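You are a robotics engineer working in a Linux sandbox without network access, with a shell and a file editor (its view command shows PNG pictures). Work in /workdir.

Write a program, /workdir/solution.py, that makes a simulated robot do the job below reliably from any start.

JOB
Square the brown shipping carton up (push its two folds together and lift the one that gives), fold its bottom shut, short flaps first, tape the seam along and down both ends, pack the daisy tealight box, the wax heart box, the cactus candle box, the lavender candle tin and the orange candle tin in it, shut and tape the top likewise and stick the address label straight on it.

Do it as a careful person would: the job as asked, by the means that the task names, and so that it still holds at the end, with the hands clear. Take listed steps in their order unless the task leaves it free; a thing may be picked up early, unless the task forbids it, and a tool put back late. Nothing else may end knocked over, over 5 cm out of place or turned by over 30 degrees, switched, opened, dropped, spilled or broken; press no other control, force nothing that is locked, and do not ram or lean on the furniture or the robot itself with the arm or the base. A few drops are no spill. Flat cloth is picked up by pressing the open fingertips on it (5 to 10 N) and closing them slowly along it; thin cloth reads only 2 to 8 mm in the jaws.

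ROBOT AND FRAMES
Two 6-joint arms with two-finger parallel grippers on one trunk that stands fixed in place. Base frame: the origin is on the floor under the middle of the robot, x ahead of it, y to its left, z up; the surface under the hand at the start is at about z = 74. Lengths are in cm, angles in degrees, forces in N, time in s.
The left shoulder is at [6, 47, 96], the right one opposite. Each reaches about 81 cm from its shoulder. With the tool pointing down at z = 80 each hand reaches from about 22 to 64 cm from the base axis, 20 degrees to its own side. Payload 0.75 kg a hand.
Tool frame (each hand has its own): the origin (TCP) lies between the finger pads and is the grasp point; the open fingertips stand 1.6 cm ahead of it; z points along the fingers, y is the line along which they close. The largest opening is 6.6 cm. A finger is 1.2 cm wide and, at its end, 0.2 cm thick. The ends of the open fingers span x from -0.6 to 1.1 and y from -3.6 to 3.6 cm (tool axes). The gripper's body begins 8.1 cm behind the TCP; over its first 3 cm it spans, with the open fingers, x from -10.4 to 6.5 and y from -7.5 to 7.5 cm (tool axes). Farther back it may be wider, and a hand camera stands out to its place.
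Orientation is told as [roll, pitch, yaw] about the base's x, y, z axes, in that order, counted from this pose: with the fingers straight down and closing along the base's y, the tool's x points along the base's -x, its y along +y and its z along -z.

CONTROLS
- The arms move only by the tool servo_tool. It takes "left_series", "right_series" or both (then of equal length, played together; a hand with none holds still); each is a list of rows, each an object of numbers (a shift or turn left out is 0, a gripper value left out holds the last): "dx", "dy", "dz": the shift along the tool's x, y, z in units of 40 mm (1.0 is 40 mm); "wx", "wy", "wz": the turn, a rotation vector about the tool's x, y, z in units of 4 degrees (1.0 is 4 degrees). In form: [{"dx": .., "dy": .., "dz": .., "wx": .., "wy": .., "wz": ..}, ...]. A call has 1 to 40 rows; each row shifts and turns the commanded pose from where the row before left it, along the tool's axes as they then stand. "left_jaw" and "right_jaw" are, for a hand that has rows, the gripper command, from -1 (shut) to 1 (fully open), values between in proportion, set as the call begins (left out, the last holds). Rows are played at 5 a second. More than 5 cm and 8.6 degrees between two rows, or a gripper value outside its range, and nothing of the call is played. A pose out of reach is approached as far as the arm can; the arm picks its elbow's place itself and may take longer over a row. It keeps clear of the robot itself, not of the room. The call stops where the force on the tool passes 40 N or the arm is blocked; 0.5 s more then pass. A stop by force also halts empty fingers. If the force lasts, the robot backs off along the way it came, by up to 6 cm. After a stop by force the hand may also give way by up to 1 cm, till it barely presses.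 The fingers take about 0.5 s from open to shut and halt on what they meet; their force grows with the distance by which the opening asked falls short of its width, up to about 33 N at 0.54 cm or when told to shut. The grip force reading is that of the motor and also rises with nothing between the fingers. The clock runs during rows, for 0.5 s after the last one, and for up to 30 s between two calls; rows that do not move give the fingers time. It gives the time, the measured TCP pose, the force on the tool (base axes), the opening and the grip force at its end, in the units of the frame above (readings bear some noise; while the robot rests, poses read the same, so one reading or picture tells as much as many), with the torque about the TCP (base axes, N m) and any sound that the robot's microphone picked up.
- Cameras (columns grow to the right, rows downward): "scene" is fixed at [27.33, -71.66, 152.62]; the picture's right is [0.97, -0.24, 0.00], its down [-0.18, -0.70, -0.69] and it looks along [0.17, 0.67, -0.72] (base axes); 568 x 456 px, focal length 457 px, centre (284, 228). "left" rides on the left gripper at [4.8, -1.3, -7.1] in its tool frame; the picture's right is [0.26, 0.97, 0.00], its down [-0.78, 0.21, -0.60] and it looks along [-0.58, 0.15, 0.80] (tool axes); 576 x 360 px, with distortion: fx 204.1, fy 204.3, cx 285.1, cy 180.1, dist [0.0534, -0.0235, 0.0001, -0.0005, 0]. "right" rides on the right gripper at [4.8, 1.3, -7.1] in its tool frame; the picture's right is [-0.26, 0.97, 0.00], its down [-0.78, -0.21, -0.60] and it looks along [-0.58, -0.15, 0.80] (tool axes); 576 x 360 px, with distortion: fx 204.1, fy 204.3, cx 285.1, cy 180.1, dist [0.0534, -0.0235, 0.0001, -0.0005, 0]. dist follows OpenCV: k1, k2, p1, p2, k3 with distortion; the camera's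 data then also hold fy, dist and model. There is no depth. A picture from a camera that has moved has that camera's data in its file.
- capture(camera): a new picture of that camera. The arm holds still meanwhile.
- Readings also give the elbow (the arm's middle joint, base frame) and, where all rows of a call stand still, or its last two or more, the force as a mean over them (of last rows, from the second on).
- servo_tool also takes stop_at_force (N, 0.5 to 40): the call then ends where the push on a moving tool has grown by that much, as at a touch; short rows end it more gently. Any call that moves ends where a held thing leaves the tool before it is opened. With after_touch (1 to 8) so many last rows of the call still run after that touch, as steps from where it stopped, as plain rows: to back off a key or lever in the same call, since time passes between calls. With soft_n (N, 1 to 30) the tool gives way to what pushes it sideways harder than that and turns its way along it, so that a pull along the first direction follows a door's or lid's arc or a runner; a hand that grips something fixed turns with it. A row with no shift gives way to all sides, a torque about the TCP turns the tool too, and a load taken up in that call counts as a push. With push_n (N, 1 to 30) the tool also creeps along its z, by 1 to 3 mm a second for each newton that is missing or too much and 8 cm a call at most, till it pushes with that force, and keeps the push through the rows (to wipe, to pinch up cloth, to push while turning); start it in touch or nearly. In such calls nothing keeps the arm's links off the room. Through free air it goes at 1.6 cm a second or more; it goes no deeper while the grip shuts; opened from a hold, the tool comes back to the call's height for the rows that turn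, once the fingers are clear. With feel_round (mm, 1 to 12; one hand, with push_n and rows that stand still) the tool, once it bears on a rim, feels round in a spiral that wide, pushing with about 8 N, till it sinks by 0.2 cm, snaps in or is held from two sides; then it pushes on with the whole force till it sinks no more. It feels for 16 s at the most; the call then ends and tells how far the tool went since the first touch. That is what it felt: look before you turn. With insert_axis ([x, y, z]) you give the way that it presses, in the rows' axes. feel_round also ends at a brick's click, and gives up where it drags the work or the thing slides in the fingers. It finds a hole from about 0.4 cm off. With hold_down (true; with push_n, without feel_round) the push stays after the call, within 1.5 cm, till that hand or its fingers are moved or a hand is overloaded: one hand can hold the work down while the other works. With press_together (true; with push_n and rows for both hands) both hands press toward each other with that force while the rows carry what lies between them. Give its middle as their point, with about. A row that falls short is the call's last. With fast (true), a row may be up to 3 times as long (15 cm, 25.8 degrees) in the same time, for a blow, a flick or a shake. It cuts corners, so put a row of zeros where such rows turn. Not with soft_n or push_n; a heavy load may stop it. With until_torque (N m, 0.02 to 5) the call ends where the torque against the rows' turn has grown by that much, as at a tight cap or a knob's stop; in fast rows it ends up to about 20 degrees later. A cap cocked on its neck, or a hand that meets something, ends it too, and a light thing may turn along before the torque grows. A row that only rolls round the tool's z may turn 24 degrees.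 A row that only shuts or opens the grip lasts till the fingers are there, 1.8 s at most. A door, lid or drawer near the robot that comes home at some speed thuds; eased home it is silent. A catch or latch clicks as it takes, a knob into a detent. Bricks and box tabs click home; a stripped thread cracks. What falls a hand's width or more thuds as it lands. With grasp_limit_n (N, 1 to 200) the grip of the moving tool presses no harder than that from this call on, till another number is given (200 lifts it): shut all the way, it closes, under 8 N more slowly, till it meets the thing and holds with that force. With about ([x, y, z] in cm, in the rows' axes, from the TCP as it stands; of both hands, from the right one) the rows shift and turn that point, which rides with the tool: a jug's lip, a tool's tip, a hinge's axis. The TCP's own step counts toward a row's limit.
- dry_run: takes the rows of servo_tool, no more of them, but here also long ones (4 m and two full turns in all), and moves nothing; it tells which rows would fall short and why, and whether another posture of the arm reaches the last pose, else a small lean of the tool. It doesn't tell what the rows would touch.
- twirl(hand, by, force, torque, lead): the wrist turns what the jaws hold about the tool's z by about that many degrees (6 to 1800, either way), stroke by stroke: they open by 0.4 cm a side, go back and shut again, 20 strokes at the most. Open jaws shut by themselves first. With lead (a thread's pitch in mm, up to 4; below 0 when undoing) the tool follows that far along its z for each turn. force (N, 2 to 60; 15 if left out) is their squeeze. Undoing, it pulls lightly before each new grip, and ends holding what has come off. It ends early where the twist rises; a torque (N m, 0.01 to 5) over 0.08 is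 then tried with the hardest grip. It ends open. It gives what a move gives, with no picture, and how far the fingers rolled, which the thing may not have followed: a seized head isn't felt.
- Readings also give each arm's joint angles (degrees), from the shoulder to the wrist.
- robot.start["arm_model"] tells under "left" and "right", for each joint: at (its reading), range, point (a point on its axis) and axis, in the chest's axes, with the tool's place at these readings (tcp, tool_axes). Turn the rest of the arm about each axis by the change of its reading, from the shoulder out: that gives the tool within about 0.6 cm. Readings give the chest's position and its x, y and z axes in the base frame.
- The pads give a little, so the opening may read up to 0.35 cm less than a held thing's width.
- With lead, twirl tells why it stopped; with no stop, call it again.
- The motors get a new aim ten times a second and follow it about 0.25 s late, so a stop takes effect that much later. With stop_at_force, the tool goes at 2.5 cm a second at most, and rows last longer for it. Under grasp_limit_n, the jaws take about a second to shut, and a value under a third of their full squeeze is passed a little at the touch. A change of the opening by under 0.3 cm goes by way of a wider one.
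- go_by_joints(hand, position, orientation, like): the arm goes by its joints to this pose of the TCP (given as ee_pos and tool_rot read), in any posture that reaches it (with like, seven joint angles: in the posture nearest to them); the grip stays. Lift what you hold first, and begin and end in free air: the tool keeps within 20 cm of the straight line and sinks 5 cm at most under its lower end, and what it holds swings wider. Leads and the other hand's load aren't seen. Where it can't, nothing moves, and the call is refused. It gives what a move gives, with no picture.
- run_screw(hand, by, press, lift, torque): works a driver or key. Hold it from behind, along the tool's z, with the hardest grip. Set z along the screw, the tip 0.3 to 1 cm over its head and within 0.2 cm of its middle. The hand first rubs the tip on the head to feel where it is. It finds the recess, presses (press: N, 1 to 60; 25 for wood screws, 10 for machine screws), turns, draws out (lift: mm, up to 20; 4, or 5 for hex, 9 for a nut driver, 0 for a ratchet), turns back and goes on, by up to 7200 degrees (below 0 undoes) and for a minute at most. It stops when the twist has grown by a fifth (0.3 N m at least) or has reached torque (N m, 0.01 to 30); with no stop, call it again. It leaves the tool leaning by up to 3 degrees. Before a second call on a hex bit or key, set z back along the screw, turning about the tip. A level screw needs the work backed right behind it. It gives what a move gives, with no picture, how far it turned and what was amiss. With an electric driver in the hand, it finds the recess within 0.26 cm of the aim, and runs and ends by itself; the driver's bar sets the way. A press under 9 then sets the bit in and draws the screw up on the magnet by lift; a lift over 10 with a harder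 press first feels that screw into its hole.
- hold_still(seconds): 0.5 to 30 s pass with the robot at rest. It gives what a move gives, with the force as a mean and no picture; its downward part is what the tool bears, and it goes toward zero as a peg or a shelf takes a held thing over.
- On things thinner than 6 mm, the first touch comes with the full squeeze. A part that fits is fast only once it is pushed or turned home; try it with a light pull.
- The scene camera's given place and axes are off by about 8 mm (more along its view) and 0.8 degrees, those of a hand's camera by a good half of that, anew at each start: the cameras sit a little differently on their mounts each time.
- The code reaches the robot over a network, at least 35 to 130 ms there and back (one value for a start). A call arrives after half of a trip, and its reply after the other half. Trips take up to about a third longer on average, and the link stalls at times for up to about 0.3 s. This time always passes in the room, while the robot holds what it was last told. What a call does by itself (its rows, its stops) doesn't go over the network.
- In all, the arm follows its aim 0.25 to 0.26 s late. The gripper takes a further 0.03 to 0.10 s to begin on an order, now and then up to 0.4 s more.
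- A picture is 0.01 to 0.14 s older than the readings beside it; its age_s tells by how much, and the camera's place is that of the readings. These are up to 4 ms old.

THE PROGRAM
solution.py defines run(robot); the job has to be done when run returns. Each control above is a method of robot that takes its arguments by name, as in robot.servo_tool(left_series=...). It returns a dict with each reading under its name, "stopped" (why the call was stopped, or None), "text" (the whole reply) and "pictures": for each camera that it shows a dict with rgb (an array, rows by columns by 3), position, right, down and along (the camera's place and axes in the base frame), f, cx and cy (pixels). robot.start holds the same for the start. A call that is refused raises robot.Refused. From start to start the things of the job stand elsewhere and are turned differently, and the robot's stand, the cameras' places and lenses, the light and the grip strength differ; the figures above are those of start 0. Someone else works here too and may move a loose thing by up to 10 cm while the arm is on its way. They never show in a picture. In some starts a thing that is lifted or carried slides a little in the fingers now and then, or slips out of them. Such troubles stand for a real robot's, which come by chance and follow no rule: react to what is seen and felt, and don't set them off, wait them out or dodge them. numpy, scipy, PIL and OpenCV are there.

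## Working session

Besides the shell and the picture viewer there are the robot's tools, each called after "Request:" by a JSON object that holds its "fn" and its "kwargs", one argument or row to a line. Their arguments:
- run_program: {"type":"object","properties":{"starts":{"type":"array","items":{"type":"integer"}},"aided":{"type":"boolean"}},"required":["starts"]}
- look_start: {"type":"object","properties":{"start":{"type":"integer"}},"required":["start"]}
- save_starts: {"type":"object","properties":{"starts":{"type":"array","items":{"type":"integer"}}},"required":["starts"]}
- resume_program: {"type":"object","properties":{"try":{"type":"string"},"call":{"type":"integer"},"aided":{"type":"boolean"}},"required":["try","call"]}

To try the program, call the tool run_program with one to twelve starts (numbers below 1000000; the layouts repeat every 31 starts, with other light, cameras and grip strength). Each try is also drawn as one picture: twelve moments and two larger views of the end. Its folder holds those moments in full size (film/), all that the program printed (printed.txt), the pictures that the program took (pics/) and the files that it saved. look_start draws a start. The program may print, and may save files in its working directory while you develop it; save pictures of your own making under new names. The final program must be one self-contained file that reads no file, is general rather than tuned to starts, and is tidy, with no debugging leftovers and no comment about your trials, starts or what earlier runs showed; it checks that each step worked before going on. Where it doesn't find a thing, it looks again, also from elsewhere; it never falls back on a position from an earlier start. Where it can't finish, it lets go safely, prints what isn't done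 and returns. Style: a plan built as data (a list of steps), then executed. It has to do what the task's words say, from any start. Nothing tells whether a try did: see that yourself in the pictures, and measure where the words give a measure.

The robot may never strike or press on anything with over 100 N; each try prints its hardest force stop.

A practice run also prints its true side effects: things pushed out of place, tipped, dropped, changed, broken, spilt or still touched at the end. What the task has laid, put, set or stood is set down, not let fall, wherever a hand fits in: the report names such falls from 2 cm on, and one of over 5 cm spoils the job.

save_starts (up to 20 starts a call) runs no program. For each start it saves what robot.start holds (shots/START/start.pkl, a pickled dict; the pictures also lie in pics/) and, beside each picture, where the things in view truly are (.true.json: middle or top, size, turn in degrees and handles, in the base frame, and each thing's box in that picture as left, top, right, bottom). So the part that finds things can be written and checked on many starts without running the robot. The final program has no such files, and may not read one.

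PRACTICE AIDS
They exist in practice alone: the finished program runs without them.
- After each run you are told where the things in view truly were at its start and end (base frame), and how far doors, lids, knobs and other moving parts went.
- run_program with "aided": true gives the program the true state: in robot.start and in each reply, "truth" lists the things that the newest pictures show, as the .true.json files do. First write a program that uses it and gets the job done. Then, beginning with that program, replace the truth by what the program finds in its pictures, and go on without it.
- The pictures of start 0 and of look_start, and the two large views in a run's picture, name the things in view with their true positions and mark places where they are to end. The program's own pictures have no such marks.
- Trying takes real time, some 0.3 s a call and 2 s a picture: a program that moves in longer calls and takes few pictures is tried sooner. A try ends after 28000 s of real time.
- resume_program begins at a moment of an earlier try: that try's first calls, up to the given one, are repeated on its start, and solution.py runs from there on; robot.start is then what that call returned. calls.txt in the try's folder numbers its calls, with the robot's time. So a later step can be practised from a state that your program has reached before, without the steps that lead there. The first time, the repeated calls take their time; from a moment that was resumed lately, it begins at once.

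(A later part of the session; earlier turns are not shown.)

```bash
cd /workdir && dev/sp 097_start129 281 332 | cut -c1-220 | head -50; echo; grep -n "def pick_up" -A48 src/i_goods.py
```

```text
#289 held d=[-0 -0.5 0.1] dyaw=-1 tilt 90 lW 90 rW 90 B:91,91,90,90 T:0,0,?,? lag [-0 -0.2 0] [0 0 0.1]
#291 down d=[0.3 -0.5 -0] dyaw=0 tilt 90 lW 90 rW 90 B:91,91,90,90 T:0,0,-48,? lag [-0.2 -0.1 0] [0.1 0 -0]
 carton 0 [40.2 -21.1] 105 0 [1 -0 -51 -49] 0.04 0.93
 state d=[0.3 -0.4 -0] dyaw=0 tilt 90 lW 90 rW 90 B:91,?,?,? T:0,0,-48,-51
== mark 298 t=626.5 cpu=33 next 13: pack the daisy tealight box
 spot [34.25 2.75 75.2] 240 1.4 1.5
 grasp left daisy [51 17] 0.7 0
 find daisy [50.7 17.3] 111 [0.07 0.07 1.24] 1.0 1.0
#307 down daisy l 0 in tool [-7.7 -0.5 0.9] in carton [26.6 -19.9 -4] yaw 6 tilt 0 w 6.58 lag [-0.3 0.2 -0.2] d=[0.3 -0.4 -0] dyaw=0
#310 !!TROUBLE the hand has missed the daisy tealight box pack/hand_over/shift_good/pick_up d=[0.3 -0.4 -0] dyaw=0 tilt 90 lW 90 B:91,?,?,? T:0,0,-48,
 carton 0 [40.2 -21.1] 105 0 [1 -0 -51 -49] 0.04 0.95
 find tape g [52.2 -58.6] -180 [0.45 0.18 1.98] 0.3 0.33
 find tape g [52 -58.4] -176 [0.28 0.18 2.03] 0.38 0.5
 find tape g [41.2 -58.9] 3 [0.12 0.07 0.65] 0.9 0.5
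 find tape g [41.1 -59] 3 [0.1 0.06 0.51] 0.9 1.0
 find label [62.3 7.1] 18 [0.05 0.04 0.54] 0.88 1.0
 find daisy [52.6 9.3] 111 [0.06 0.07 1] 0.93 1.0
 find wax he [38.9 19.2] 84 [0.06 0.09 1.19] 0.82 1.0
 find cactus [40.4 10.6] 2 [0.09 0.11 2.78] 0.8 1.0
 find lavend [58.2 20.9] 0 [0.05 0.03 0] 0.85 1.0
 find orange [68.3 20.9] 0 [0.06 0.04 0] 0.87 1.0
 spot [34.25 1.25 75.2] 270 1.4 1.4
 grasp left daisy [53 9] 0.4 20
 find daisy [52.5 9.2] 111 [0.09 0.15 1.53] 0.97 1.0

70:def pick_up(job, arm, good, leans):
71-    """Take a good off the table; returns the lean at which it is held."""
72-    body = job.body
73-    ease, lean, axes = best_grasp(job, arm, good, leans)
74-    log('   grasp', arm.name, good.name[:6], good.pose.p[:2].round(), round(ease, 1), lean)
75-    if ease < TIGHT:
76-        raise Trouble(f"there is no room to take the {good.name}")
77-    hover_over(job, arm, good, Pose(grasp_place(good, good.pose.p, axes) + 9 * Z, axes), WIDE)
78-    axes = min(leaning(grasp_headings(good, good.pose.yaw), lean), key=lambda option: angle_between(option, arm.pose.R))
79-    pose = Pose(grasp_place(good, good.pose.p, axes), axes)
80-    body.settle(arm, pose.shifted((good.height / 2 + 2) * Z), speed=8)
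81-    job.confirm(good, arm)
82-    body.move(arm, pose, speed=2.5)
83-    dbg(job, ('good', good, arm, 'down', lean), False)
84-    if body.lag(arm)[2] > 0.8:
85-        raise Trouble(f"a finger has come down on the {good.name}")
86-    body.set_jaws(arm, 0, 0.6)
87-    if body.width(arm) < 3.5:
88-        body.set_jaws(arm, WIDE)
89-        raise Trouble(f"the hand has missed the {good.name}")
90-    job.held[arm], job.homes[good], arm.opening = good, [pose.shifted(7 * Z), pose], body.width(arm)
91-    corners = pose.local(marks_on(good.blocks())[::5])
92-    arm.load = np.c_[corners, np.full(len(corners), 0.3)]
93-    body.move(arm, pose.shifted(7 * Z), speed=8)
94-    body.anchor(arm)
95-    return lean
96-
97-
98-def shift_good(job, arm, good, merit):
99-    """Move a good to the best of the free spots on the table; merit rates stacks of middles and yaws like an ease."""
100-    body = job.body
101-    job.rest(body.other(arm))
102-    lean = best_grasp(job, arm, good, ANY_LEAN)[1]
103-    spots = lattice(np.arange(job.edge + 5, 62, 1.5), np.arange(job.left_edge - 5, -8, -1.5), (good.pose.p[2],))
104-    spots = spots[gap_to(job.obstacles(good, TABLE_TOP), spots[:, None], 0) > 3]
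105-    middles, yaws = np.repeat(spots, 24, 0), np.tile(np.arange(0, 360, 15), len(spots))
106-    outline = marks_on(good.bulk)[::3] @ np.swapaxes(turn(Z, yaws), 1, 2)
107-    room = gap_to(job.obstacles(good, TABLE_TOP), middles[:, None] + outline, 0.5)
108-    ease = np.minimum(room, grasp_ease(job, arm, good, middles, leaning(yaws, lean)))
109-    middles, yaws, ease = (values[ease >= min(ease.max(), 0.2)] for values in (middles, yaws, ease))
110-    worth = merit(middles, yaws)
111-    best = (np.minimum(ease, worth) + 0.1 * (ease + worth)).argmax()
112-    log('   spot', middles[best], yaws[best], ease[best].round(1), worth[best].round(1))
113-    axes = leaning(yaws[best], pick_up(job, arm, good, (lean,)))
114-    pose = Pose(grasp_place(good, middles[best], axes), axes)
115-    body.travel(arm, pose.shifted(6 * Z), job.obstacles(good))
116-    body.move(arm, pose.shifted(1.5 * Z), pose, speed=4)
117-    good.pose = level(*middles[best], yaws[best])
118-    release(job, arm, pose.shifted(9 * Z))
```

```bash
cd /workdir && dev/tr 097_start136 | cut -c1-220; grep -n "def take_gun" -A62 src/h_tape.py; grep -n "def return_gun" -A28 src/h_tape.py
```

```text
#### runs/097_start136
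  [130 t=299.3 step 8:] #141 !!TROUBLE a move ended early: stopped in row 3 (right hand): the held thing left the tool; the commanded pose is now the measured one tape_seam/take_gun/set_jaws/play d=[0.6 -0.6 0] dyaw=0 ti
FINISHED
wall 1588 cpu 61
53:def take_gun(job):
54-    body, right, gun = job.body, job.right, job.gun
55-
56-    def merit(slant):
57-        places, attitudes = map(np.array, zip(*((pose.p, pose.R) for pose in way_to_handle(gun, *slant))))
58-        ease = body.ease(right, places, attitudes, job.obstacles(gun, TABLE_TOP), 5)[0]
59-        return min(ease.min(), 0.8) + min(slant[0] / 50, slant[0] / 15 - 0.4) - abs(slant[1]) / 25
60-
61-    slant = max(lattice(range(-10, 36, 5), range(-15, 16, 5)), key=merit)
62-    log('   gun tilt', slant, round(merit(slant) - slant[0] / 50 + abs(slant[1]) / 25, 1))
63-    hover_over(job, right, gun, way_to_handle(gun, *slant)[0], 5)
64-    above, near, grasp = way = way_to_handle(gun, *slant)
65-    body.settle(right, near)
66-    job.confirm(gun, right)
67-    body.settle(right, grasp, 0.3)
68-    body.set_jaws(right, 0, 0.6)
69-    if not 1.7 < body.width(right) < 2.7:
70-        body.set_jaws(right, 5)
71-        raise Trouble("the hand has missed the tape gun's handle")
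72-    job.held[right] = gun
73-    if gun not in job.homes:
74-        job.homes[gun], job.gun_home = way, gun.pose
75-    right.load = np.c_[GUN_HANG.local(GUN_BALLS[:, :3]), GUN_BALLS[:, 3]]
76-    body.move(right, near, above)
77-    dbg(job, ('hang',), False)
78-    for limit in (14, 200):  # a light grip lets the gun sink until its handle rests against the hand
79-        body.set_jaws(right, 0, 1, grasp_limit_n=limit)
80-        dbg(job, ('hang',), False)
81-    right.opening = body.width(right)
82-    body.anchor(right)
83-
84-
85-def gun_in_hand(job, views):
86-    """The tool's pose on the gun, as the pictures show it."""
87-    tool = job.body.tool(job.right)
88-
89-    def grip(x):
90-        return GUN_HANG @ Pose(x[:3], from_rotvec(x[3:]))
91-
92-    def model(x):
93-        return [(placed(blocks, tool @ grip(x).inverse()), paint) for blocks, paint in job.gun.parts]
94-
95-    views = [view.past(job.carton.blocks()) for view in views]
96-    x = refine(views, model, (0.4, 0.1, 0.4, 1, 5, 1), (1.5, 1, 0.6, 0.4))[0]
97-    log('   in hand', x)
98-    if abs(x[4]) > 9:
99-        raise Trouble("the tape gun sits askew in the hand")
100-    return grip(x)
101-
102-
103-def bring_gun_up(job):
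104-    """Bring the gun before the carton's first end; returns the tool's pose on it."""
105-    body, right = job.body, job.right
106-    body.travel(right, roller_at(job.carton.pose, GUN_HANG, *BEFORE_THE_FIRST_END).pose, job.obstacles())
107-    views = job.look(job.left, right)
108-    job.carton = find_carton(views, job.carton) or job.carton
109-    grip = gun_in_hand(job, views)
110-    if min(right.comfort_at(roller_at(job.carton.pose, grip, *point).pose) for point in FARTHEST_POINTS) < 0:
111-        raise Trouble("the carton has turned too far for the tape gun to reach both its ends")
112-    return grip
113-
114-
115-class Strip:
238:def return_gun(job):
239-    """Lay the gun down where it lay at first, also if it has been lost on the way."""
240-    for _ in range(3):
241-        if job.right in job.held:
242-            put_back(job, job.right)
243-        job.find(job.gun, job.look(job.right))
244-        astray = job.gun_home.inverse() @ job.gun.pose
245-        log('   astray', (astray(GUN_MIDDLE) - GUN_MIDDLE).round(1), round(astray.yaw))
246-        if np.linalg.norm(astray(GUN_MIDDLE) - GUN_MIDDLE) < 3.3 and abs(astray.yaw) < 18:
247-            return
248-        take_gun(job)
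249-    raise Trouble("the tape gun does not stay in its place")
250-
251-
252-TAPE_ENDS = [(lattice((side * END,), (0,), (3.8, 3, 2.2, 1.4)), side * X) for side in SIDES]  # points and normal
253-TAPE_SEAM = [(lattice(side * np.linspace(1, 11, 6), (0,), (TOP,)), Z) for side in SIDES]
254-
255-
256-def taped(views, carton, points, normal):
257-    """For points on the line of the seam, whether some view shows another colour there than on either side."""
258-    strips = carton(points[:, None] + np.outer((-1.2, 0, 1.2, -5, -4, 4, 5), Y))
259-    contrast = np.zeros(len(points))
260-    for view in views:
261-        if unit(carton.local(view.pose.p) - points.mean(0)) @ normal > 0.2:
262-            pixels = view.project(strips)
263-            colours = sample(view.saturation, pixels, 0) * np.exp(1j * np.radians(sample(view.hue, pixels, 0)))
264-            apart = np.abs(colours[:, :3].mean(1, keepdims=True) - colours[:, 3:]).min(1)
265-            contrast = np.maximum(contrast, apart * ~sample(view.hidden, pixels, 0, 1).any(1))
266-    log('   taped', contrast) if contrast.min() < 0.06 < contrast.max() * 2 else None
```

```bash
cd /workdir && dev/sp 097_start136 130 235 'tape g|gun|astray|hang|TROUBLE|in hand' | cut -c1-200 | head -50; sed -n 1,52p src/h_tape.py; grep -n "def put_back" -A16 src/*.py
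```

```text
 gun tilt [35 -15] 0.8
 find tape g [38.5 -52.1] -11 [0.1 0.09 0.49] 0.97 1.0
#139 hang [5.1 -0.5 -5] [6 12 8] 0.0
#141 !!TROUBLE a move ended early: stopped in row 3 (right hand): the held thing left the tool; the commanded pose is now the measured one tape_seam/t
 find tape g [35 -55.2] -19 [0.06 0.09 0.5] 0.98 1.0
 gun tilt [30 -10] 0.6
 find tape g [35.1 -55.2] -20 [0.09 0.08 0.45] 0.98 1.0
#189 hang [-0.4 0.4 -0.5] [0 -3 -0] 14.5
#190 hang [-0.4 0.3 -0.4] [0 -3 -0] 14.6
#191 hang [-0.4 0.4 -0.4] [0 -3 -0] 32.3
 in hand [-0.26 -0.03 -0.37 -0.02 -3.38 -0.17]
== mark 222 t=468.7 cpu=21 next 9: put the tape gun back
 find tape g [39.5 -50.8] -26 [0.07 0.06 0.37] 0.96 1.0
 astray [0.7 -1.6 0] -15
# ---------------------------------------------------------------------------------------------------------------------
# Taping
# ---------------------------------------------------------------------------------------------------------------------

ROLLER, ROLLER_RADIUS = vec(23.55, -3.35, 0), 1.1
GUN_WEIGHT, GUN_MIDDLE = 2.8, vec(11.5, 1.5, 0)
GUN_BALLS = np.array([(x, 0, 0, 1.7) for x in (-4.5, -2, 0.5, 3, 5.5)]
                     + [(13.2 + 3 * cos(angle), 2.55 + 3 * sin(angle), 0, 3.2) for angle in range(0, 360, 45)]
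                     + [(x, y, 1.6 * side, 1.4) for side in SIDES for x, y in (ROLLER[:2], (21.5, -1.8), (19, -1.5))])
GUN_HANG = Pose((4.7, -0.1, -0.95), axes_along(vec(sin(51), 0, -cos(51)), -Y))  # sunk until its handle meets the hand
GRIP_STIFFNESS = 0.7  # N m per degree

GUN_CANT = 3.5  # sideways, so that the push on the roller keeps the handle against the hand
GUN_DRIFT = (-0.6, -1.5, -1.9)  # how far beside the seam the roller is aimed for that: first end, top, second end

# The tape's way. For each point: x and z on the carton, the way that the surface faces there, the gun's lean, and the
# forces that press the roller on and pull it along.
BEFORE_THE_FIRST_END = (-END - 2.5, 2.2, -90, -55)
ON_THE_FIRST_END = (-END, 0.4, -90, -58, 4, 0)
UP_THE_FIRST_END = [(-END, 2.2, -90, -63, 5, 2), (-END, 3.7, -90, -63, 5, 2)]
ROUND_THE_FIRST_END = [(-END, 4.2, -90, -60, 3.5, 2), (-END - 0.4, 5, -90, -56, 0, 2),
                       (-END - 0.2, 7.4, -90, -48, 0, 2), (-11.5, TOP + 1.1, 0, -32, 0, 2.5)]
ON_THE_SEAM = (-11.3, TOP, 0, -22, 8, 2)
ALONG_THE_SEAM = [(x, TOP, 0, -15, 9, 0.7) for x in (-8.6, -5.3, -2, 1.2, 4.4, 7.6, 10.6)]
ROUND_THE_SECOND_END = [(11.2, TOP, 0, 0, 6, 0.7), (11.6, TOP, 0, 30, 3, 0.7), (END + 0.3, TOP, 45, 44, 0, 1),
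                        (END + 0.4, 4, 90, 57, 0, 0), (END + 0.3, 2.6, 90, 66, 0, 0)]
ON_THE_SECOND_END = (END, 2.6, 90, 66, 5, 0)
DOWN_THE_SECOND_END = (END, 1.6, 90, 65, 6.5, 0.7)
FARTHEST_POINTS = (*UP_THE_FIRST_END, ON_THE_SECOND_END, DOWN_THE_SECOND_END)
CUTTING_LEANS = (-40, -48, -52, -56, -60)

# Where the tape does not take: how much harder to press, how far to the side and, on the first end, how much higher.
SECOND_TRIES = ((1.5, 0, 0.4), (2, -1.3, 0.4), (2, 1.3, 0.4), (3, -0.7, 1.6), (4, 0.7, 1.6))


def roller_at(carton, grip, x, z, facing, lean, push=0.0, pull=0.0):
    """The waypoint at which the gun's roller bears on the carton."""
    outward, onward = carton.R @ turn(Y, facing)[:, 2], carton.R @ turn(Y, facing)[:, 0]
    axes = carton.R @ turn(Y, lean) @ turn(X, -GUN_CANT) @ np.c_[-Z, -X, Y]
    gun = Pose(carton(x, np.interp(facing, (-90, 0, 90), GUN_DRIFT), z) + ROLLER_RADIUS * outward - axes @ ROLLER, axes)
    tool, force = gun @ grip, pull * onward - push * outward
    moment = np.cross(gun(ROLLER) - tool.p, force) / 100
    return Press(Pose(tool.p, turn(axes[:, 2], moment @ axes[:, 2] / GRIP_STIFFNESS) @ tool.R), force + GUN_WEIGHT * Z,
                 moment + np.cross(gun(GUN_MIDDLE) - tool.p, GUN_WEIGHT * Z) / 100)


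def way_to_handle(gun, tilt, swing):
    """Tool poses from above the lying gun down to its handle. Going up, they tilt so that the gun stays about level."""
    return [gun.pose @ Pose((4.5, 0, height - 0.7), turn(Z, swing) @ turn(Y, -tilt - 1.7 * height) @ turn(X, 180))
            for height in (10, 4, 0)]


src/h_tape.py:230:def put_back(job, arm):
src/h_tape.py-231-    """Set what a hand holds down where it was picked up."""
src/h_tape.py-232-    way = job.homes[job.held[arm]]
src/h_tape.py-233-    job.body.travel(arm, way[0], job.obstacles())
src/h_tape.py-234-    job.body.move(arm, *way[1:], speed=4)
src/h_tape.py-235-    release(job, arm, *way[-2::-1])
src/h_tape.py-236-
src/h_tape.py-237-
src/h_tape.py-238-def return_gun(job):
src/h_tape.py-239-    """Lay the gun down where it lay at first, also if it has been lost on the way."""
src/h_tape.py-240-    for _ in range(3):
src/h_tape.py-241-        if job.right in job.held:
src/h_tape.py-242-            put_back(job, job.right)
src/h_tape.py-243-        job.find(job.gun, job.look(job.right))
src/h_tape.py-244-        astray = job.gun_home.inverse() @ job.gun.pose
src/h_tape.py-245-        log('   astray', (astray(GUN_MIDDLE) - GUN_MIDDLE).round(1), round(astray.yaw))
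src/h_tape.py-246-        if np.linalg.norm(astray(GUN_MIDDLE) - GUN_MIDDLE) < 3.3 and abs(astray.yaw) < 18:
```

```bash
cd /workdir && sed -i 's/abs(astray.yaw) < 18/abs(astray.yaw) < 24/' src/h_tape.py && python3 dev/final.py && wc solution.py && grep -n "log(\|dbg(\|truth\|# dev\|open(" solution.py; cat src/j_plan.py
```

```text
unused globals set()
unused attrs set()
unused in search {'score'}
2396 lines -> /workdir/solution.py
  2395  14217 117010 solution.py
# ---------------------------------------------------------------------------------------------------------------------
# The plan
# ---------------------------------------------------------------------------------------------------------------------

@dataclass
class Step:
    what: str
    action: object
    arguments: tuple = ()
    back: int = 0  # how many of the steps before it have to be done again after a trouble
    needed: bool = True  # for the steps after it


def clear_hands(job):
    job.rest(job.left, job.right)


PLAN = [
    Step("calibrate the arms on the flat carton", learn_arms),
    Step("find the things on the table", survey_table),
    Step("make room for the carton", make_room),
    Step("lay the flat carton within reach", slide_flat_carton, back=1),
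    Step("square the carton up", square_up, back=2),
    Step("stand the carton bottom up", stand_bottom_up, back=3),
    Step("fold the bottom's short flaps", fold_short_flaps, (148,)),
    Step("fold the bottom's long flaps", fold_long_flaps),
    Step("tape the bottom", tape_seam, back=1),
    Step("put the tape gun back", return_gun, needed=False),
    Step("check the bottom's tape", check_tape, back=3),
    Step("turn the carton upright", turn_upright),
    Step("open the top wide", open_wide),
    Step("pack the daisy tealight box", pack, (0, Berth((1.5, -2.8), (2.8, -2.8), (9.5, -3), -90, (17,)))),
    Step("pack the wax heart box", pack, (1, Berth((-1.5, -2.8), (-2.8, -2.8), (-9.5, -3), -90, (17,)))),
    Step("pack the cactus candle box", pack, (2, Berth((-1.5, -4.4), (-1.5, -5), (-1.5, -5), -90, (18,)))),
    Step("pack the lavender candle tin", pack, (3, Berth((-1.6, 4.5), (-1.6, 5.1), (-1.6, 5.1), 90, (18,)))),
    Step("pack the orange candle tin", pack, (4, Berth((3.2, 0.6), (1.9, 0.5), (1.6, 0.7), 90, (7, 14)))),
    Step("bring the carton back to its working place", bring_to, (WORKING_PLACE,)),
    Step("fold the top's short flaps", fold_short_flaps, (141,)),
    Step("fold the top's long flaps", fold_long_flaps),
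    Step("tape the top", tape_seam, back=1),
    Step("put the tape gun back", return_gun, needed=False),
    Step("check the top's tape", check_tape, back=3),
    Step("take the address label", take_label),
    Step("lay the address label on the carton", lay_label, back=1),
    Step("press the address label on", press_label),
    Step("take the hands clear", clear_hands),
]


TRIES = 4
ESCAPES = unit(lattice((-1, 0, 1), (-1, 0, 1), (0.3, 1.2, 4)))


def part_hands(job):
    """If the carton is caught between the hands, ease them apart."""
    body = job.body
    if job.carton and not job.held and all(body.clearance(arm, arm.q[None], job.carton.blocks(), arm.opening)[0] < 1
                                           for arm in body.arms):
        apart = 2 * unit((job.left.pose.p - job.right.pose.p) * (1, 1, 0))
        body.together({arm: arm.pose.shifted(-arm.sign * apart) for arm in body.arms}, speed=1.5)


def back_off(job, arm):
    """Take a hand out into free air, each time in the direction that gains the most room."""
    body, obstacles = job.body, job.obstacles()
    for _ in range(5):
        if body.clearance(arm, arm.q[None], obstacles, arm.opening)[0] > 2:
            break
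        q, stretch = arm.solve(arm.pose.p + ESCAPES[:, None] * vec(1.5, 3, 4.5)[:, None], arm.pose.R)
        room = body.clearance(arm, q.reshape(-1, 6), obstacles, arm.opening).reshape(stretch.shape)
        beyond = (stretch > REACH - 0.1) | ((q < JOINT_LOW) | (q > JOINT_HIGH)).any(-1)
        merit = (np.minimum(room, 3) - 20 * beyond).mean(1) + ESCAPES[:, 2]
        body.move(arm, arm.pose.shifted(4.5 * ESCAPES[merit.argmax()]))
    body.anchor(arm)


def let_go(job, arm):
    """Set down what a hand holds, unless it has slipped out. The sticky label is kept."""
    thing = job.held.get(arm, job.label)
    if thing is job.label:
        return
    try:
        if job.body.width(arm) > 1:
            put_back(job, arm)
    finally:
        if job.body.width(arm) <= 1:
            thing.pose = level(*arm.pose.p[:2], TABLE + thing.height, thing.pose.yaw)
            release(job, arm, arm.pose)


def take_stock(job):
    if job.calibrated:
        job.survey_carton()
        survey_table(job)


def attempt(job, what, action, *arguments):
    """Tells whether an action has worked. A ValueError comes from a search that is left without any option."""
    try:
        action(job, *arguments)
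    except (Trouble, job.body.robot.Refused, ValueError) as trouble:
        print(f"Could not {what}: {trouble}.")
        dbg(job, ('trouble', trouble))
        return False
    return True


def recover(job):
    attempt(job, "let go of the carton", part_hands)
    job.carton = job.carton and job.carton.released()
    for action in (back_off, let_go):
        for arm in (job.right, job.left):
            attempt(job, f"free the {arm.name} hand", action, arm)
    attempt(job, "see how things stand", take_stock)


def execute(job, plan):
    """Carry out the steps; returns those that are not done."""
    index, troubles, left_out = 0, [0] * len(plan), []
    index = getattr(job, 'first', 0)  # dev
    while index < len(plan):
        step = plan[index]
        if attempt(job, step.what, step.action, *step.arguments):
            index += 1
            dbg(job, ('mark', index), False)
            continue
        recover(job)
        troubles[index] += 1
        if troubles[index] < TRIES:
            index -= step.back
        elif step.needed:
            break
        else:
            left_out.append(step)
            index += 1
    return left_out + plan[index:]


def run(robot):
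    job = Job(robot)
    undone = execute(job, PLAN)
    if undone:
        for arm in list(job.held):
            attempt(job, f"set the {job.held[arm].name} down", put_back, arm)
        attempt(job, "take the hands clear", clear_hands)
        print("Not done: " + "; ".join(step.what for step in undone) + ".")
    else:
        print("The carton is packed, taped and labelled.")
```

Request:
{"fn": "run_program", "kwargs": {
  "starts": [139,140,141,142,143,144,145,146,147,148,149,152]
}}

```text
start 139: the program ran to its end; ended at 1383 s after 641 calls; force stops 0; side effects: none; picture: runs/098_start139/film.png
truly, at the start (base frame, cm): brown shipping carton middle [44.8, -8.5, 74.2], turned -90.0 degrees; daisy tealight box middle [40.3, 22.0, 75.2], turned -87.0 degrees; brown shipping carton inside top [40.3, -8.5, 82.8], turned -90.0 degrees; wax heart box middle [60.1, 25.5, 75.3], turned 102.0 degrees; cactus candle box middle [29.1, 11.9, 76.0], turned 106.0 degrees; lavender candle tin middle [46.3, 12.2, 75.9], turned 54.0 degrees; orange candle tin middle [48.9, 26.7, 75.9], turned 84.0 degrees; address label middle [55.8, 13.0, 81.5], turned -90.0 degrees; brown shipping carton front bottom flap middle [35.4, -8.5, 74.2], turned to 0.0 degrees (shut 90.0, open 0.0); brown shipping carton left bottom flap middle [35.8, -5.0, 74.9], turned to 0.0 degrees (shut 90.0, open 0.0); brown shipping carton back bottom flap middle [35.4, -25.5, 75.2], turned to 0.0 degrees (shut 90.0, open 0.0); brown shipping carton left wall middle [44.8, -5.0, 74.9], turned to 2.0 degrees (shut 90.0, open 0.0); brown shipping carton back wall middle [44.8, -25.5, 75.2], turned to 178.0 degrees (shut 90.0, open 0.0); brown shipping carton left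 top flap middle [53.8, -5.0, 74.9], turned to 0.0 degrees (shut 90.0, open 0.0); brown shipping carton front top flap middle [54.2, -8.5, 74.2], turned to 0.0 degrees (shut 90.0, open 0.0); brown shipping carton back top flap middle [54.2, -25.5, 75.2], turned to 0.0 degrees (shut 90.0, open 0.0)
truly, at the end (base frame, cm): brown shipping carton middle [46.2, -11.9, 79.2], turned -48.0 degrees; address label middle [35.7, -19.3, 84.5], turned -139.0 degrees; brown shipping carton left top flap middle [34.4, -11.9, 83.9], turned to 90.0 degrees (shut 90.0, open 0.0); brown shipping carton back top flap middle [36.4, -20.6, 84.3], turned to 90.2 degrees (shut 90.0, open 0.0); brown shipping carton left wall middle [31.6, -8.6, 79.2], turned to 90.2 degrees (shut 90.0, open 0.0); brown shipping carton back wall middle [33.2, -23.5, 79.2], turned to 89.8 degrees (shut 90.0, open 0.0); brown shipping carton front top flap middle [43.0, -14.8, 84.3], turned to 90.2 degrees (shut 90.0, open 0.0); brown shipping carton right top flap middle [45.0, -23.5, 83.9], turned to 90.0 degrees (shut 90.0, open 0.0)
truly, parts that move: brown shipping carton front bottom flap turns from 90 (shut) to 0 (open) degrees: 0 at the start, -0.1 to 90.4 on the way, 90 at the end; brown shipping carton left bottom flap turns from 90 (shut) to 0 (open) degrees: 0 at the start, 0 to 150.2 on the way, 89.7 at the end; brown shipping carton back bottom flap turns from 90 (shut) to 0 (open) degrees: 0 at the start, -0.1 to 90.4 on the way, 90 at the end; brown shipping carton left wall turns from 90 (shut) to 0 (open) degrees: 2 at the start, 2 to 135 on the way, 90.2 at the end; brown shipping carton back wall turns from 90 (shut) to 0 (open) degrees: 178 at the start, 45 to 178 on the way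, 89.8 at the end; brown shipping carton left top flap turns from 90 (shut) to 0 (open) degrees: 0 at the start, 0 to 141.3 on the way, 90 at the end; brown shipping carton front top flap turns from 90 (shut) to 0 (open) degrees: 0 at the start, -86 to 90.3 on the way, 90.2 at the end; brown shipping carton back top flap turns from 90 (shut) to 0 (open) degrees: 0 at the start, -91.3 to 90.3 on the way, 90.2 at the end
The carton is packed, taped and labelled.

start 140: the program ran to its end; ended at 1322 s after 602 calls; force stops 0; side effects: none; picture: runs/098_start140/film.png
truly, at the start (base frame, cm): brown shipping carton middle [43.1, -10.6, 74.2], turned -102.0 degrees; daisy tealight box middle [43.9, 22.5, 75.2], turned -90.0 degrees; brown shipping carton inside top [38.8, -9.7, 82.8], turned -102.0 degrees; wax heart box middle [33.4, 26.7, 75.3], turned 156.0 degrees; cactus candle box middle [30.9, 10.1, 76.0], turned 18.0 degrees; lavender candle tin middle [41.1, 10.5, 75.9], turned -111.0 degrees; orange candle tin middle [56.0, 25.2, 75.9], turned -103.0 degrees; address label middle [59.6, 12.0, 81.5], turned -98.0 degrees; brown shipping carton left bottom flap middle [35.1, -5.3, 74.9], turned to 0.0 degrees (shut 90.0, open 0.0); brown shipping carton front bottom flap middle [33.9, -8.7, 74.2], turned to 0.0 degrees (shut 90.0, open 0.0); brown shipping carton left wall middle [43.9, -7.2, 74.9], turned to 2.0 degrees (shut 90.0, open 0.0); brown shipping carton back bottom flap middle [30.4, -25.3, 75.2], turned to 0.0 degrees (shut 90.0, open 0.0); brown shipping carton right bottom flap middle [30.1, -28.8, 74.5], turned to -0.0 degrees (shut 90.0, open 0.0); brown shipping carton back wall middle [39.6, -27.2, 75.2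], turned to 178.0 degrees (shut 90.0, open 0.0); label feeder middle [62.2, 11.6, 77.7], turned -98.0 degrees; brown shipping carton left top flap middle [52.7, -9.0, 74.9], turned to 0.0 degrees (shut 90.0, open 0.0)
truly, at the end (base frame, cm): brown shipping carton middle [47.0, -10.4, 79.2], turned -49.0 degrees; address label middle [36.5, -17.3, 84.5], turned -140.0 degrees; brown shipping carton back top flap middle [37.2, -19.0, 84.3], turned to 90.3 degrees (shut 90.0, open 0.0); brown shipping carton left top flap middle [35.3, -10.2, 83.9], turned to 90.0 degrees (shut 90.0, open 0.0); brown shipping carton back wall middle [34.0, -21.9, 79.2], turned to 90.2 degrees (shut 90.0, open 0.0); brown shipping carton left wall middle [32.4, -7.0, 79.2], turned to 89.8 degrees (shut 90.0, open 0.0); brown shipping carton front top flap middle [43.7, -13.2, 84.3], turned to 90.2 degrees (shut 90.0, open 0.0); brown shipping carton right top flap middle [45.7, -22.0, 83.9], turned to 90.0 degrees (shut 90.0, open 0.0)
truly, parts that move: brown shipping carton left bottom flap turns from 90 (shut) to 0 (open) degrees: 0 at the start, -0.1 to 146.6 on the way, 89.7 at the end; brown shipping carton front bottom flap turns from 90 (shut) to 0 (open) degrees: 0 at the start, 0 to 90.5 on the way, 90 at the end; brown shipping carton left wall turns from 90 (shut) to 0 (open) degrees: 2 at the start, 2 to 135 on the way, 89.8 at the end; brown shipping carton back bottom flap turns from 90 (shut) to 0 (open) degrees: 0 at the start, 0 to 90.4 on the way, 90 at the end; brown shipping carton right bottom flap turns from 90 (shut) to 0 (open) degrees: -0 at the start, -0 to 149.6 on the way, 89.7 at the end; brown shipping carton back wall turns from 90 (shut) to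 0 (open) degrees: 178 at the start, 45 to 178 on the way, 90.2 at the end; brown shipping carton left top flap turns from 90 (shut) to 0 (open) degrees: 0 at the start, 0 to 141.5 on the way, 90 at the end; brown shipping carton front top flap turns from 90 (shut) to 0 (open) degrees: 0 at the start, -79.8 to 90.3 on the way, 90.2 at the end
The carton is packed, taped and labelled.

start 141: the program ran to its end; ended at 1435 s after 696 calls; force stops 0; side effects: none; picture: runs/098_start141/film.png
truly, at the start (base frame, cm): brown shipping carton middle [50.0, -16.7, 74.2], turned -97.0 degrees; daisy tealight box middle [43.4, 16.8, 75.2], turned -81.0 degrees; brown shipping carton inside top [45.6, -16.2, 82.8], turned -97.0 degrees; wax heart box middle [33.4, 17.0, 75.3], turned 102.0 degrees; cactus candle box middle [39.7, 3.8, 76.0], turned -49.0 degrees; lavender candle tin middle [49.4, 2.4, 75.9], turned -31.0 degrees; orange candle tin middle [59.5, 19.1, 75.9], turned 134.0 degrees; address label middle [59.9, 7.6, 81.5], turned -90.0 degrees; label feeder middle [62.5, 7.6, 77.7], turned -90.0 degrees; brown shipping carton left bottom flap middle [41.5, -12.2, 74.9], turned to 0.0 degrees (shut 90.0, open 0.0); brown shipping carton front bottom flap middle [40.7, -15.6, 74.2], turned to 0.0 degrees (shut 90.0, open 0.0); brown shipping carton left wall middle [50.4, -13.2, 74.9], turned to 2.0 degrees (shut 90.0, open 0.0); brown shipping carton back bottom flap middle [38.7, -32.5, 75.2], turned to 0.0 degrees (shut 90.0, open 0.0); brown shipping carton back wall middle [48.0, -33.6, 75.2], turned to 178.0 degrees (shut 90.0, open 0.0); brown shipping carton left top flap middle [59.3, -14.3, 74.9], turned to 0.0 degrees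 (shut 90.0, open 0.0); brown shipping carton right wall middle [47.6, -37.1, 74.5], turned to 2.0 degrees (shut 90.0, open 0.0)
truly, at the end (base frame, cm): brown shipping carton middle [46.4, -12.0, 79.2], turned -49.0 degrees; address label middle [35.6, -18.7, 84.5], turned -139.0 degrees; brown shipping carton back top flap middle [36.5, -20.6, 84.3], turned to 90.2 degrees (shut 90.0, open 0.0); brown shipping carton left top flap middle [34.6, -11.7, 83.9], turned to 90.0 degrees (shut 90.0, open 0.0); brown shipping carton back wall middle [33.3, -23.4, 79.2], turned to 90.2 degrees (shut 90.0, open 0.0); brown shipping carton right top flap middle [45.0, -23.6, 83.9], turned to 90.0 degrees (shut 90.0, open 0.0); brown shipping carton front top flap middle [43.1, -14.8, 84.3], turned to 90.2 degrees (shut 90.0, open 0.0); brown shipping carton left wall middle [31.8, -8.5, 79.2], turned to 89.8 degrees (shut 90.0, open 0.0); brown shipping carton right wall middle [47.8, -26.9, 79.2], turned to 89.8 degrees (shut 90.0, open 0.0)
truly, parts that move: brown shipping carton left bottom flap turns from 90 (shut) to 0 (open) degrees: 0 at the start, -0.3 to 151.4 on the way, 89.7 at the end; brown shipping carton front bottom flap turns from 90 (shut) to 0 (open) degrees: 0 at the start, 0 to 90.5 on the way, 90 at the end; brown shipping carton left wall turns from 90 (shut) to 0 (open) degrees: 2 at the start, 2 to 135 on the way, 89.8 at the end; brown shipping carton back bottom flap turns from 90 (shut) to 0 (open) degrees: 0 at the start, 0 to 90.4 on the way, 90 at the end; brown shipping carton back wall turns from 90 (shut) to 0 (open) degrees: 178 at the start, 45 to 178 on the way, 90.2 at the end; brown shipping carton left top flap turns from 90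 (shut) to 0 (open) degrees: 0 at the start, 0 to 141.4 on the way, 90 at the end; brown shipping carton right wall turns from 90 (shut) to 0 (open) degrees: 2 at the start, 2 to 91.7 on the way, 89.8 at the end; brown shipping carton front top flap turns from 90 (shut) to 0 (open) degrees: 0 at the start, -84.3 to 90.3 on the way, 90.2 at the end
Could not make room for the carton: the cactus candle box has been moved.
The carton is packed, taped and labelled.

start 142: the program ran to its end; ended at 1443 s after 707 calls; force stops 0; side effects: none; picture: runs/098_start142/film.png
truly, at the start (base frame, cm): brown shipping carton middle [39.7, -12.4, 74.2], turned -82.0 degrees; daisy tealight box middle [39.8, 20.1, 75.2], turned -25.0 degrees; brown shipping carton inside top [35.3, -13.1, 82.8], turned -82.0 degrees; wax heart box middle [28.7, 15.2, 75.3], turned -85.0 degrees; cactus candle box middle [30.0, 6.1, 76.0], turned -100.0 degrees; lavender candle tin middle [43.9, 6.1, 75.9], turned 92.0 degrees; orange candle tin middle [54.2, 25.0, 75.9], turned -9.0 degrees; address label middle [53.0, 10.6, 81.5], turned -80.0 degrees; label feeder middle [55.6, 11.0, 77.7], turned -80.0 degrees; brown shipping carton left bottom flap middle [30.3, -10.3, 74.9], turned to 0.0 degrees (shut 90.0, open 0.0); brown shipping carton front bottom flap middle [30.5, -13.8, 74.2], turned to 0.0 degrees (shut 90.0, open 0.0); brown shipping carton left wall middle [39.2, -9.0, 74.9], turned to 2.0 degrees (shut 90.0, open 0.0); brown shipping carton left top flap middle [48.1, -7.7, 74.9], turned to 0.0 degrees (shut 90.0, open 0.0); brown shipping carton back bottom flap middle [33.0, -30.6, 75.2], turned to 0.0 degrees (shut 90.0, open 0.0);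 brown shipping carton back wall middle [42.2, -29.3, 75.2], turned to 178.0 degrees (shut 90.0, open 0.0); brown shipping carton front top flap middle [49.0, -11.1, 74.2], turned to 0.0 degrees (shut 90.0, open 0.0)
truly, at the end (base frame, cm): brown shipping carton middle [46.9, -10.6, 79.2], turned -49.0 degrees; address label middle [36.3, -17.6, 84.5], turned -140.0 degrees; red tape gun middle [42.6, -59.9, 76.9], turned -4.0 degrees; brown shipping carton right top flap middle [45.5, -22.3, 83.9], turned to 90.0 degrees (shut 90.0, open 0.0); brown shipping carton back top flap middle [37.2, -19.3, 84.3], turned to 90.3 degrees (shut 90.0, open 0.0); brown shipping carton right wall middle [48.4, -25.6, 79.2], turned to 89.4 degrees (shut 90.0, open 0.0); brown shipping carton back wall middle [33.9, -22.1, 79.2], turned to 90.6 degrees (shut 90.0, open 0.0); brown shipping carton front top flap middle [43.6, -13.4, 84.3], turned to 90.2 degrees (shut 90.0, open 0.0)
truly, parts that move: brown shipping carton left bottom flap turns from 90 (shut) to 0 (open) degrees: 0 at the start, 0 to 151.1 on the way, 89.7 at the end; brown shipping carton front bottom flap turns from 90 (shut) to 0 (open) degrees: 0 at the start, -1.5 to 90.3 on the way, 90 at the end; brown shipping carton left wall turns from 90 (shut) to 0 (open) degrees: 2 at the start, 2 to 135 on the way, 89.4 at the end; brown shipping carton left top flap turns from 90 (shut) to 0 (open) degrees: 0 at the start, 0 to 141.3 on the way, 90 at the end; brown shipping carton back bottom flap turns from 90 (shut) to 0 (open) degrees: 0 at the start, -1.5 to 90.4 on the way, 90 at the end; brown shipping carton back wall turns from 90 (shut) to 0 (open) degrees: 178 at the start, 45 to 178 on the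 way, 90.6 at the end; brown shipping carton front top flap turns from 90 (shut) to 0 (open) degrees: 0 at the start, -87.6 to 90.3 on the way, 90.2 at the end; brown shipping carton back top flap turns from 90 (shut) to 0 (open) degrees: 0 at the start, -89.7 to 90.3 on the way, 90.3 at the end
Could not tape the bottom: the tape has parted.
The carton is packed, taped and labelled.

start 143: the program ran to its end; ended at 363 s after 186 calls; force stops 4, the hardest at 41 N; side effects: none; picture: runs/098_start143/film.png
truly, at the start (base frame, cm): brown shipping carton middle [44.5, -8.2, 74.2], turned -85.0 degrees; daisy tealight box middle [43.9, 28.3, 75.2], turned -94.0 degrees; brown shipping carton inside top [40.1, -8.6, 82.8], turned -85.0 degrees; wax heart box middle [34.9, 22.8, 75.3], turned -31.0 degrees; cactus candle box middle [38.5, 12.0, 76.0], turned 35.0 degrees; lavender candle tin middle [50.1, 14.0, 75.9], turned 69.0 degrees; orange candle tin middle [52.2, 28.8, 75.9], turned -87.0 degrees; address label middle [61.6, 16.9, 81.5], turned -94.0 degrees; brown shipping carton left bottom flap middle [35.3, -5.4, 74.9], turned to 0.0 degrees (shut 90.0, open 0.0); brown shipping carton front bottom flap middle [35.1, -9.0, 74.2], turned to 0.0 degrees (shut 90.0, open 0.0); brown shipping carton left wall middle [44.2, -4.7, 74.9], turned to 2.0 degrees (shut 90.0, open 0.0); brown shipping carton back bottom flap middle [36.5, -25.9, 75.2], turned to 0.0 degrees (shut 90.0, open 0.0); brown shipping carton back wall middle [45.9, -25.2, 75.2], turned to 178.0 degrees (shut 90.0, open 0.0); brown shipping carton left top flap middle [53.2, -4.0, 74.9], turned to 0.0 degrees (shut 90.0, open 0.0); brown shipping carton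 front top flap middle [53.9, -7.5, 74.2], turned to 0.0 degrees (shut 90.0, open 0.0); brown shipping carton back top flap middle [55.2, -24.4, 75.2], turned to 0.0 degrees (shut 90.0, open 0.0)
truly, at the end (base frame, cm): brown shipping carton middle [44.5, -8.2, 74.2], turned -85.0 degrees; daisy tealight box middle [43.9, 28.3, 75.2], turned -94.0 degrees; brown shipping carton inside top [40.1, -8.6, 82.8], turned -85.0 degrees; wax heart box middle [36.1, 21.6, 75.3], turned -32.0 degrees; cactus candle box middle [38.0, 12.6, 76.0], turned 34.0 degrees; lavender candle tin middle [50.1, 14.0, 75.9], turned 69.0 degrees; orange candle tin middle [52.2, 28.8, 75.9], turned -87.0 degrees; address label middle [61.6, 16.9, 81.5], turned -94.0 degrees; red tape gun middle [52.8, -44.8, 76.9], turned -2.0 degrees; brown shipping carton back bottom flap middle [36.5, -25.9, 75.2], turned to 0.0 degrees (shut 90.0, open 0.0); brown shipping carton right wall middle [46.1, -28.7, 74.5], turned to 2.0 degrees (shut 90.0, open 0.0); brown shipping carton back wall middle [45.9, -25.2, 75.2], turned to 178.0 degrees (shut 90.0, open 0.0)
truly, parts that move: brown shipping carton left bottom flap turns from 90 (shut) to 0 (open) degrees: 0 at the start, 0 to 0 on the way, 0 at the end; brown shipping carton front bottom flap turns from 90 (shut) to 0 (open) degrees: 0 at the start, 0 to 0 on the way, 0 at the end; brown shipping carton left wall turns from 90 (shut) to 0 (open) degrees: 2 at the start, 2 to 2 on the way, 2 at the end; brown shipping carton back bottom flap turns from 90 (shut) to 0 (open) degrees: 0 at the start, 0 to 0 on the way, 0 at the end; brown shipping carton back wall turns from 90 (shut) to 0 (open) degrees: 178 at the start, 178 to 178 on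 the way, 178 at the end; brown shipping carton left top flap turns from 90 (shut) to 0 (open) degrees: 0 at the start, 0 to 0 on the way, 0 at the end; brown shipping carton front top flap turns from 90 (shut) to 0 (open) degrees: 0 at the start, 0 to 0 on the way, 0 at the end; brown shipping carton back top flap turns from 90 (shut) to 0 (open) degrees: 0 at the start, 0 to 0 on the way, 0 at the end
Could not make room for the carton: a move ended early: stopped in row 8 (left hand): the force on the tool passed its limit at 40 N (the readings are from after the stop); the commanded pose is now the measured one.
Could not make room for the carton: a move ended early: stopped in row 8 (left hand): the force on the tool passed its limit at 41 N (the readings are from after the stop); the commanded pose is now the measured one.
Could not make room for the carton: a move ended early: stopped in row 8 (left hand): the force on the tool passed its limit at 40 N (the readings are from after the stop); the commanded pose is now the measured one.
Could not make room for the carton: a move ended early: stopped in row 8 (left hand): the force on the tool passed its limit at 41 N (the readings are from after the stop); the commanded pose is now the measured one.
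Not done: make room for the carton; lay the flat carton within reach; square the carton up; stand the carton bottom up; fold the bottom's short flaps; fold the bottom's long flaps; tape the bottom; put the tape gun back; check the bottom's tape; turn the carton upright; open the top wide; pack the daisy tealight box; pack the wax heart box; pack the cactus candle box; pack the lavender candle tin; pack the orange candle tin; bring the carton back to its working place; fold the top's short flaps; fold the top's long flaps; tape the top; put the tape gun back; check the top's tape; take the address label; lay the address label on the carton; press the address label on; take the hands clear.

start 144: the program ran to its end; ended at 1501 s after 739 calls; force stops 0; side effects: none; picture: runs/098_start144/film.png
truly, at the start (base frame, cm): brown shipping carton middle [37.3, -20.1, 74.2], turned -65.0 degrees; daisy tealight box middle [39.7, 14.1, 75.2], turned -81.0 degrees; brown shipping carton inside top [33.2, -22.0, 82.8], turned -65.0 degrees; wax heart box middle [29.7, 13.4, 75.3], turned 89.0 degrees; cactus candle box middle [31.8, 1.3, 76.0], turned 94.0 degrees; lavender candle tin middle [45.3, 2.0, 75.9], turned 132.0 degrees; orange candle tin middle [48.6, 14.5, 75.9], turned -14.0 degrees; address label middle [60.1, 4.8, 81.5], turned -126.0 degrees; brown shipping carton back wall middle [44.4, -35.5, 75.2], turned to 178.0 degrees (shut 90.0, open 0.0); brown shipping carton back bottom flap middle [35.9, -39.5, 75.2], turned to 0.0 degrees (shut 90.0, open 0.0); brown shipping carton back top flap middle [52.9, -31.6, 75.2], turned to 0.0 degrees (shut 90.0, open 0.0); brown shipping carton right bottom flap middle [37.7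, -42.5, 74.5], turned to -0.0 degrees (shut 90.0, open 0.0); brown shipping carton right top flap middle [54.0, -35.0, 74.5], turned to -0.0 degrees (shut 90.0, open 0.0); brown shipping carton left wall middle [35.8, -16.9, 74.9], turned to 2.0 degrees (shut 90.0, open 0.0); brown shipping carton front bottom flap middle [28.7, -24.1, 74.2], turned to 0.0 degrees (shut 90.0, open 0.0); brown shipping carton front top flap middle [45.8, -16.2, 74.2], turned to 0.0 degrees (shut 90.0, open 0.0)
truly, at the end (base frame, cm): brown shipping carton middle [46.4, -11.6, 79.2], turned -49.0 degrees; address label middle [35.4, -18.2, 84.5], turned -140.0 degrees; brown shipping carton back top flap middle [36.6, -20.2, 84.3], turned to 90.2 degrees (shut 90.0, open 0.0); brown shipping carton right top flap middle [45.0, -23.2, 83.9], turned to 89.9 degrees (shut 90.0, open 0.0); brown shipping carton back wall middle [33.3, -23.0, 79.2], turned to 90.3 degrees (shut 90.0, open 0.0); brown shipping carton left top flap middle [34.7, -11.3, 83.9], turned to 89.9 degrees (shut 90.0, open 0.0); brown shipping carton front top flap middle [43.1, -14.4, 84.3], turned to 90.2 degrees (shut 90.0, open 0.0); brown shipping carton right wall middle [47.8, -26.5, 79.2], turned to 89.7 degrees (shut 90.0, open 0.0); brown shipping carton left wall middle [31.9, -8.1, 79.2], turned to 89.7 degrees (shut 90.0, open 0.0)
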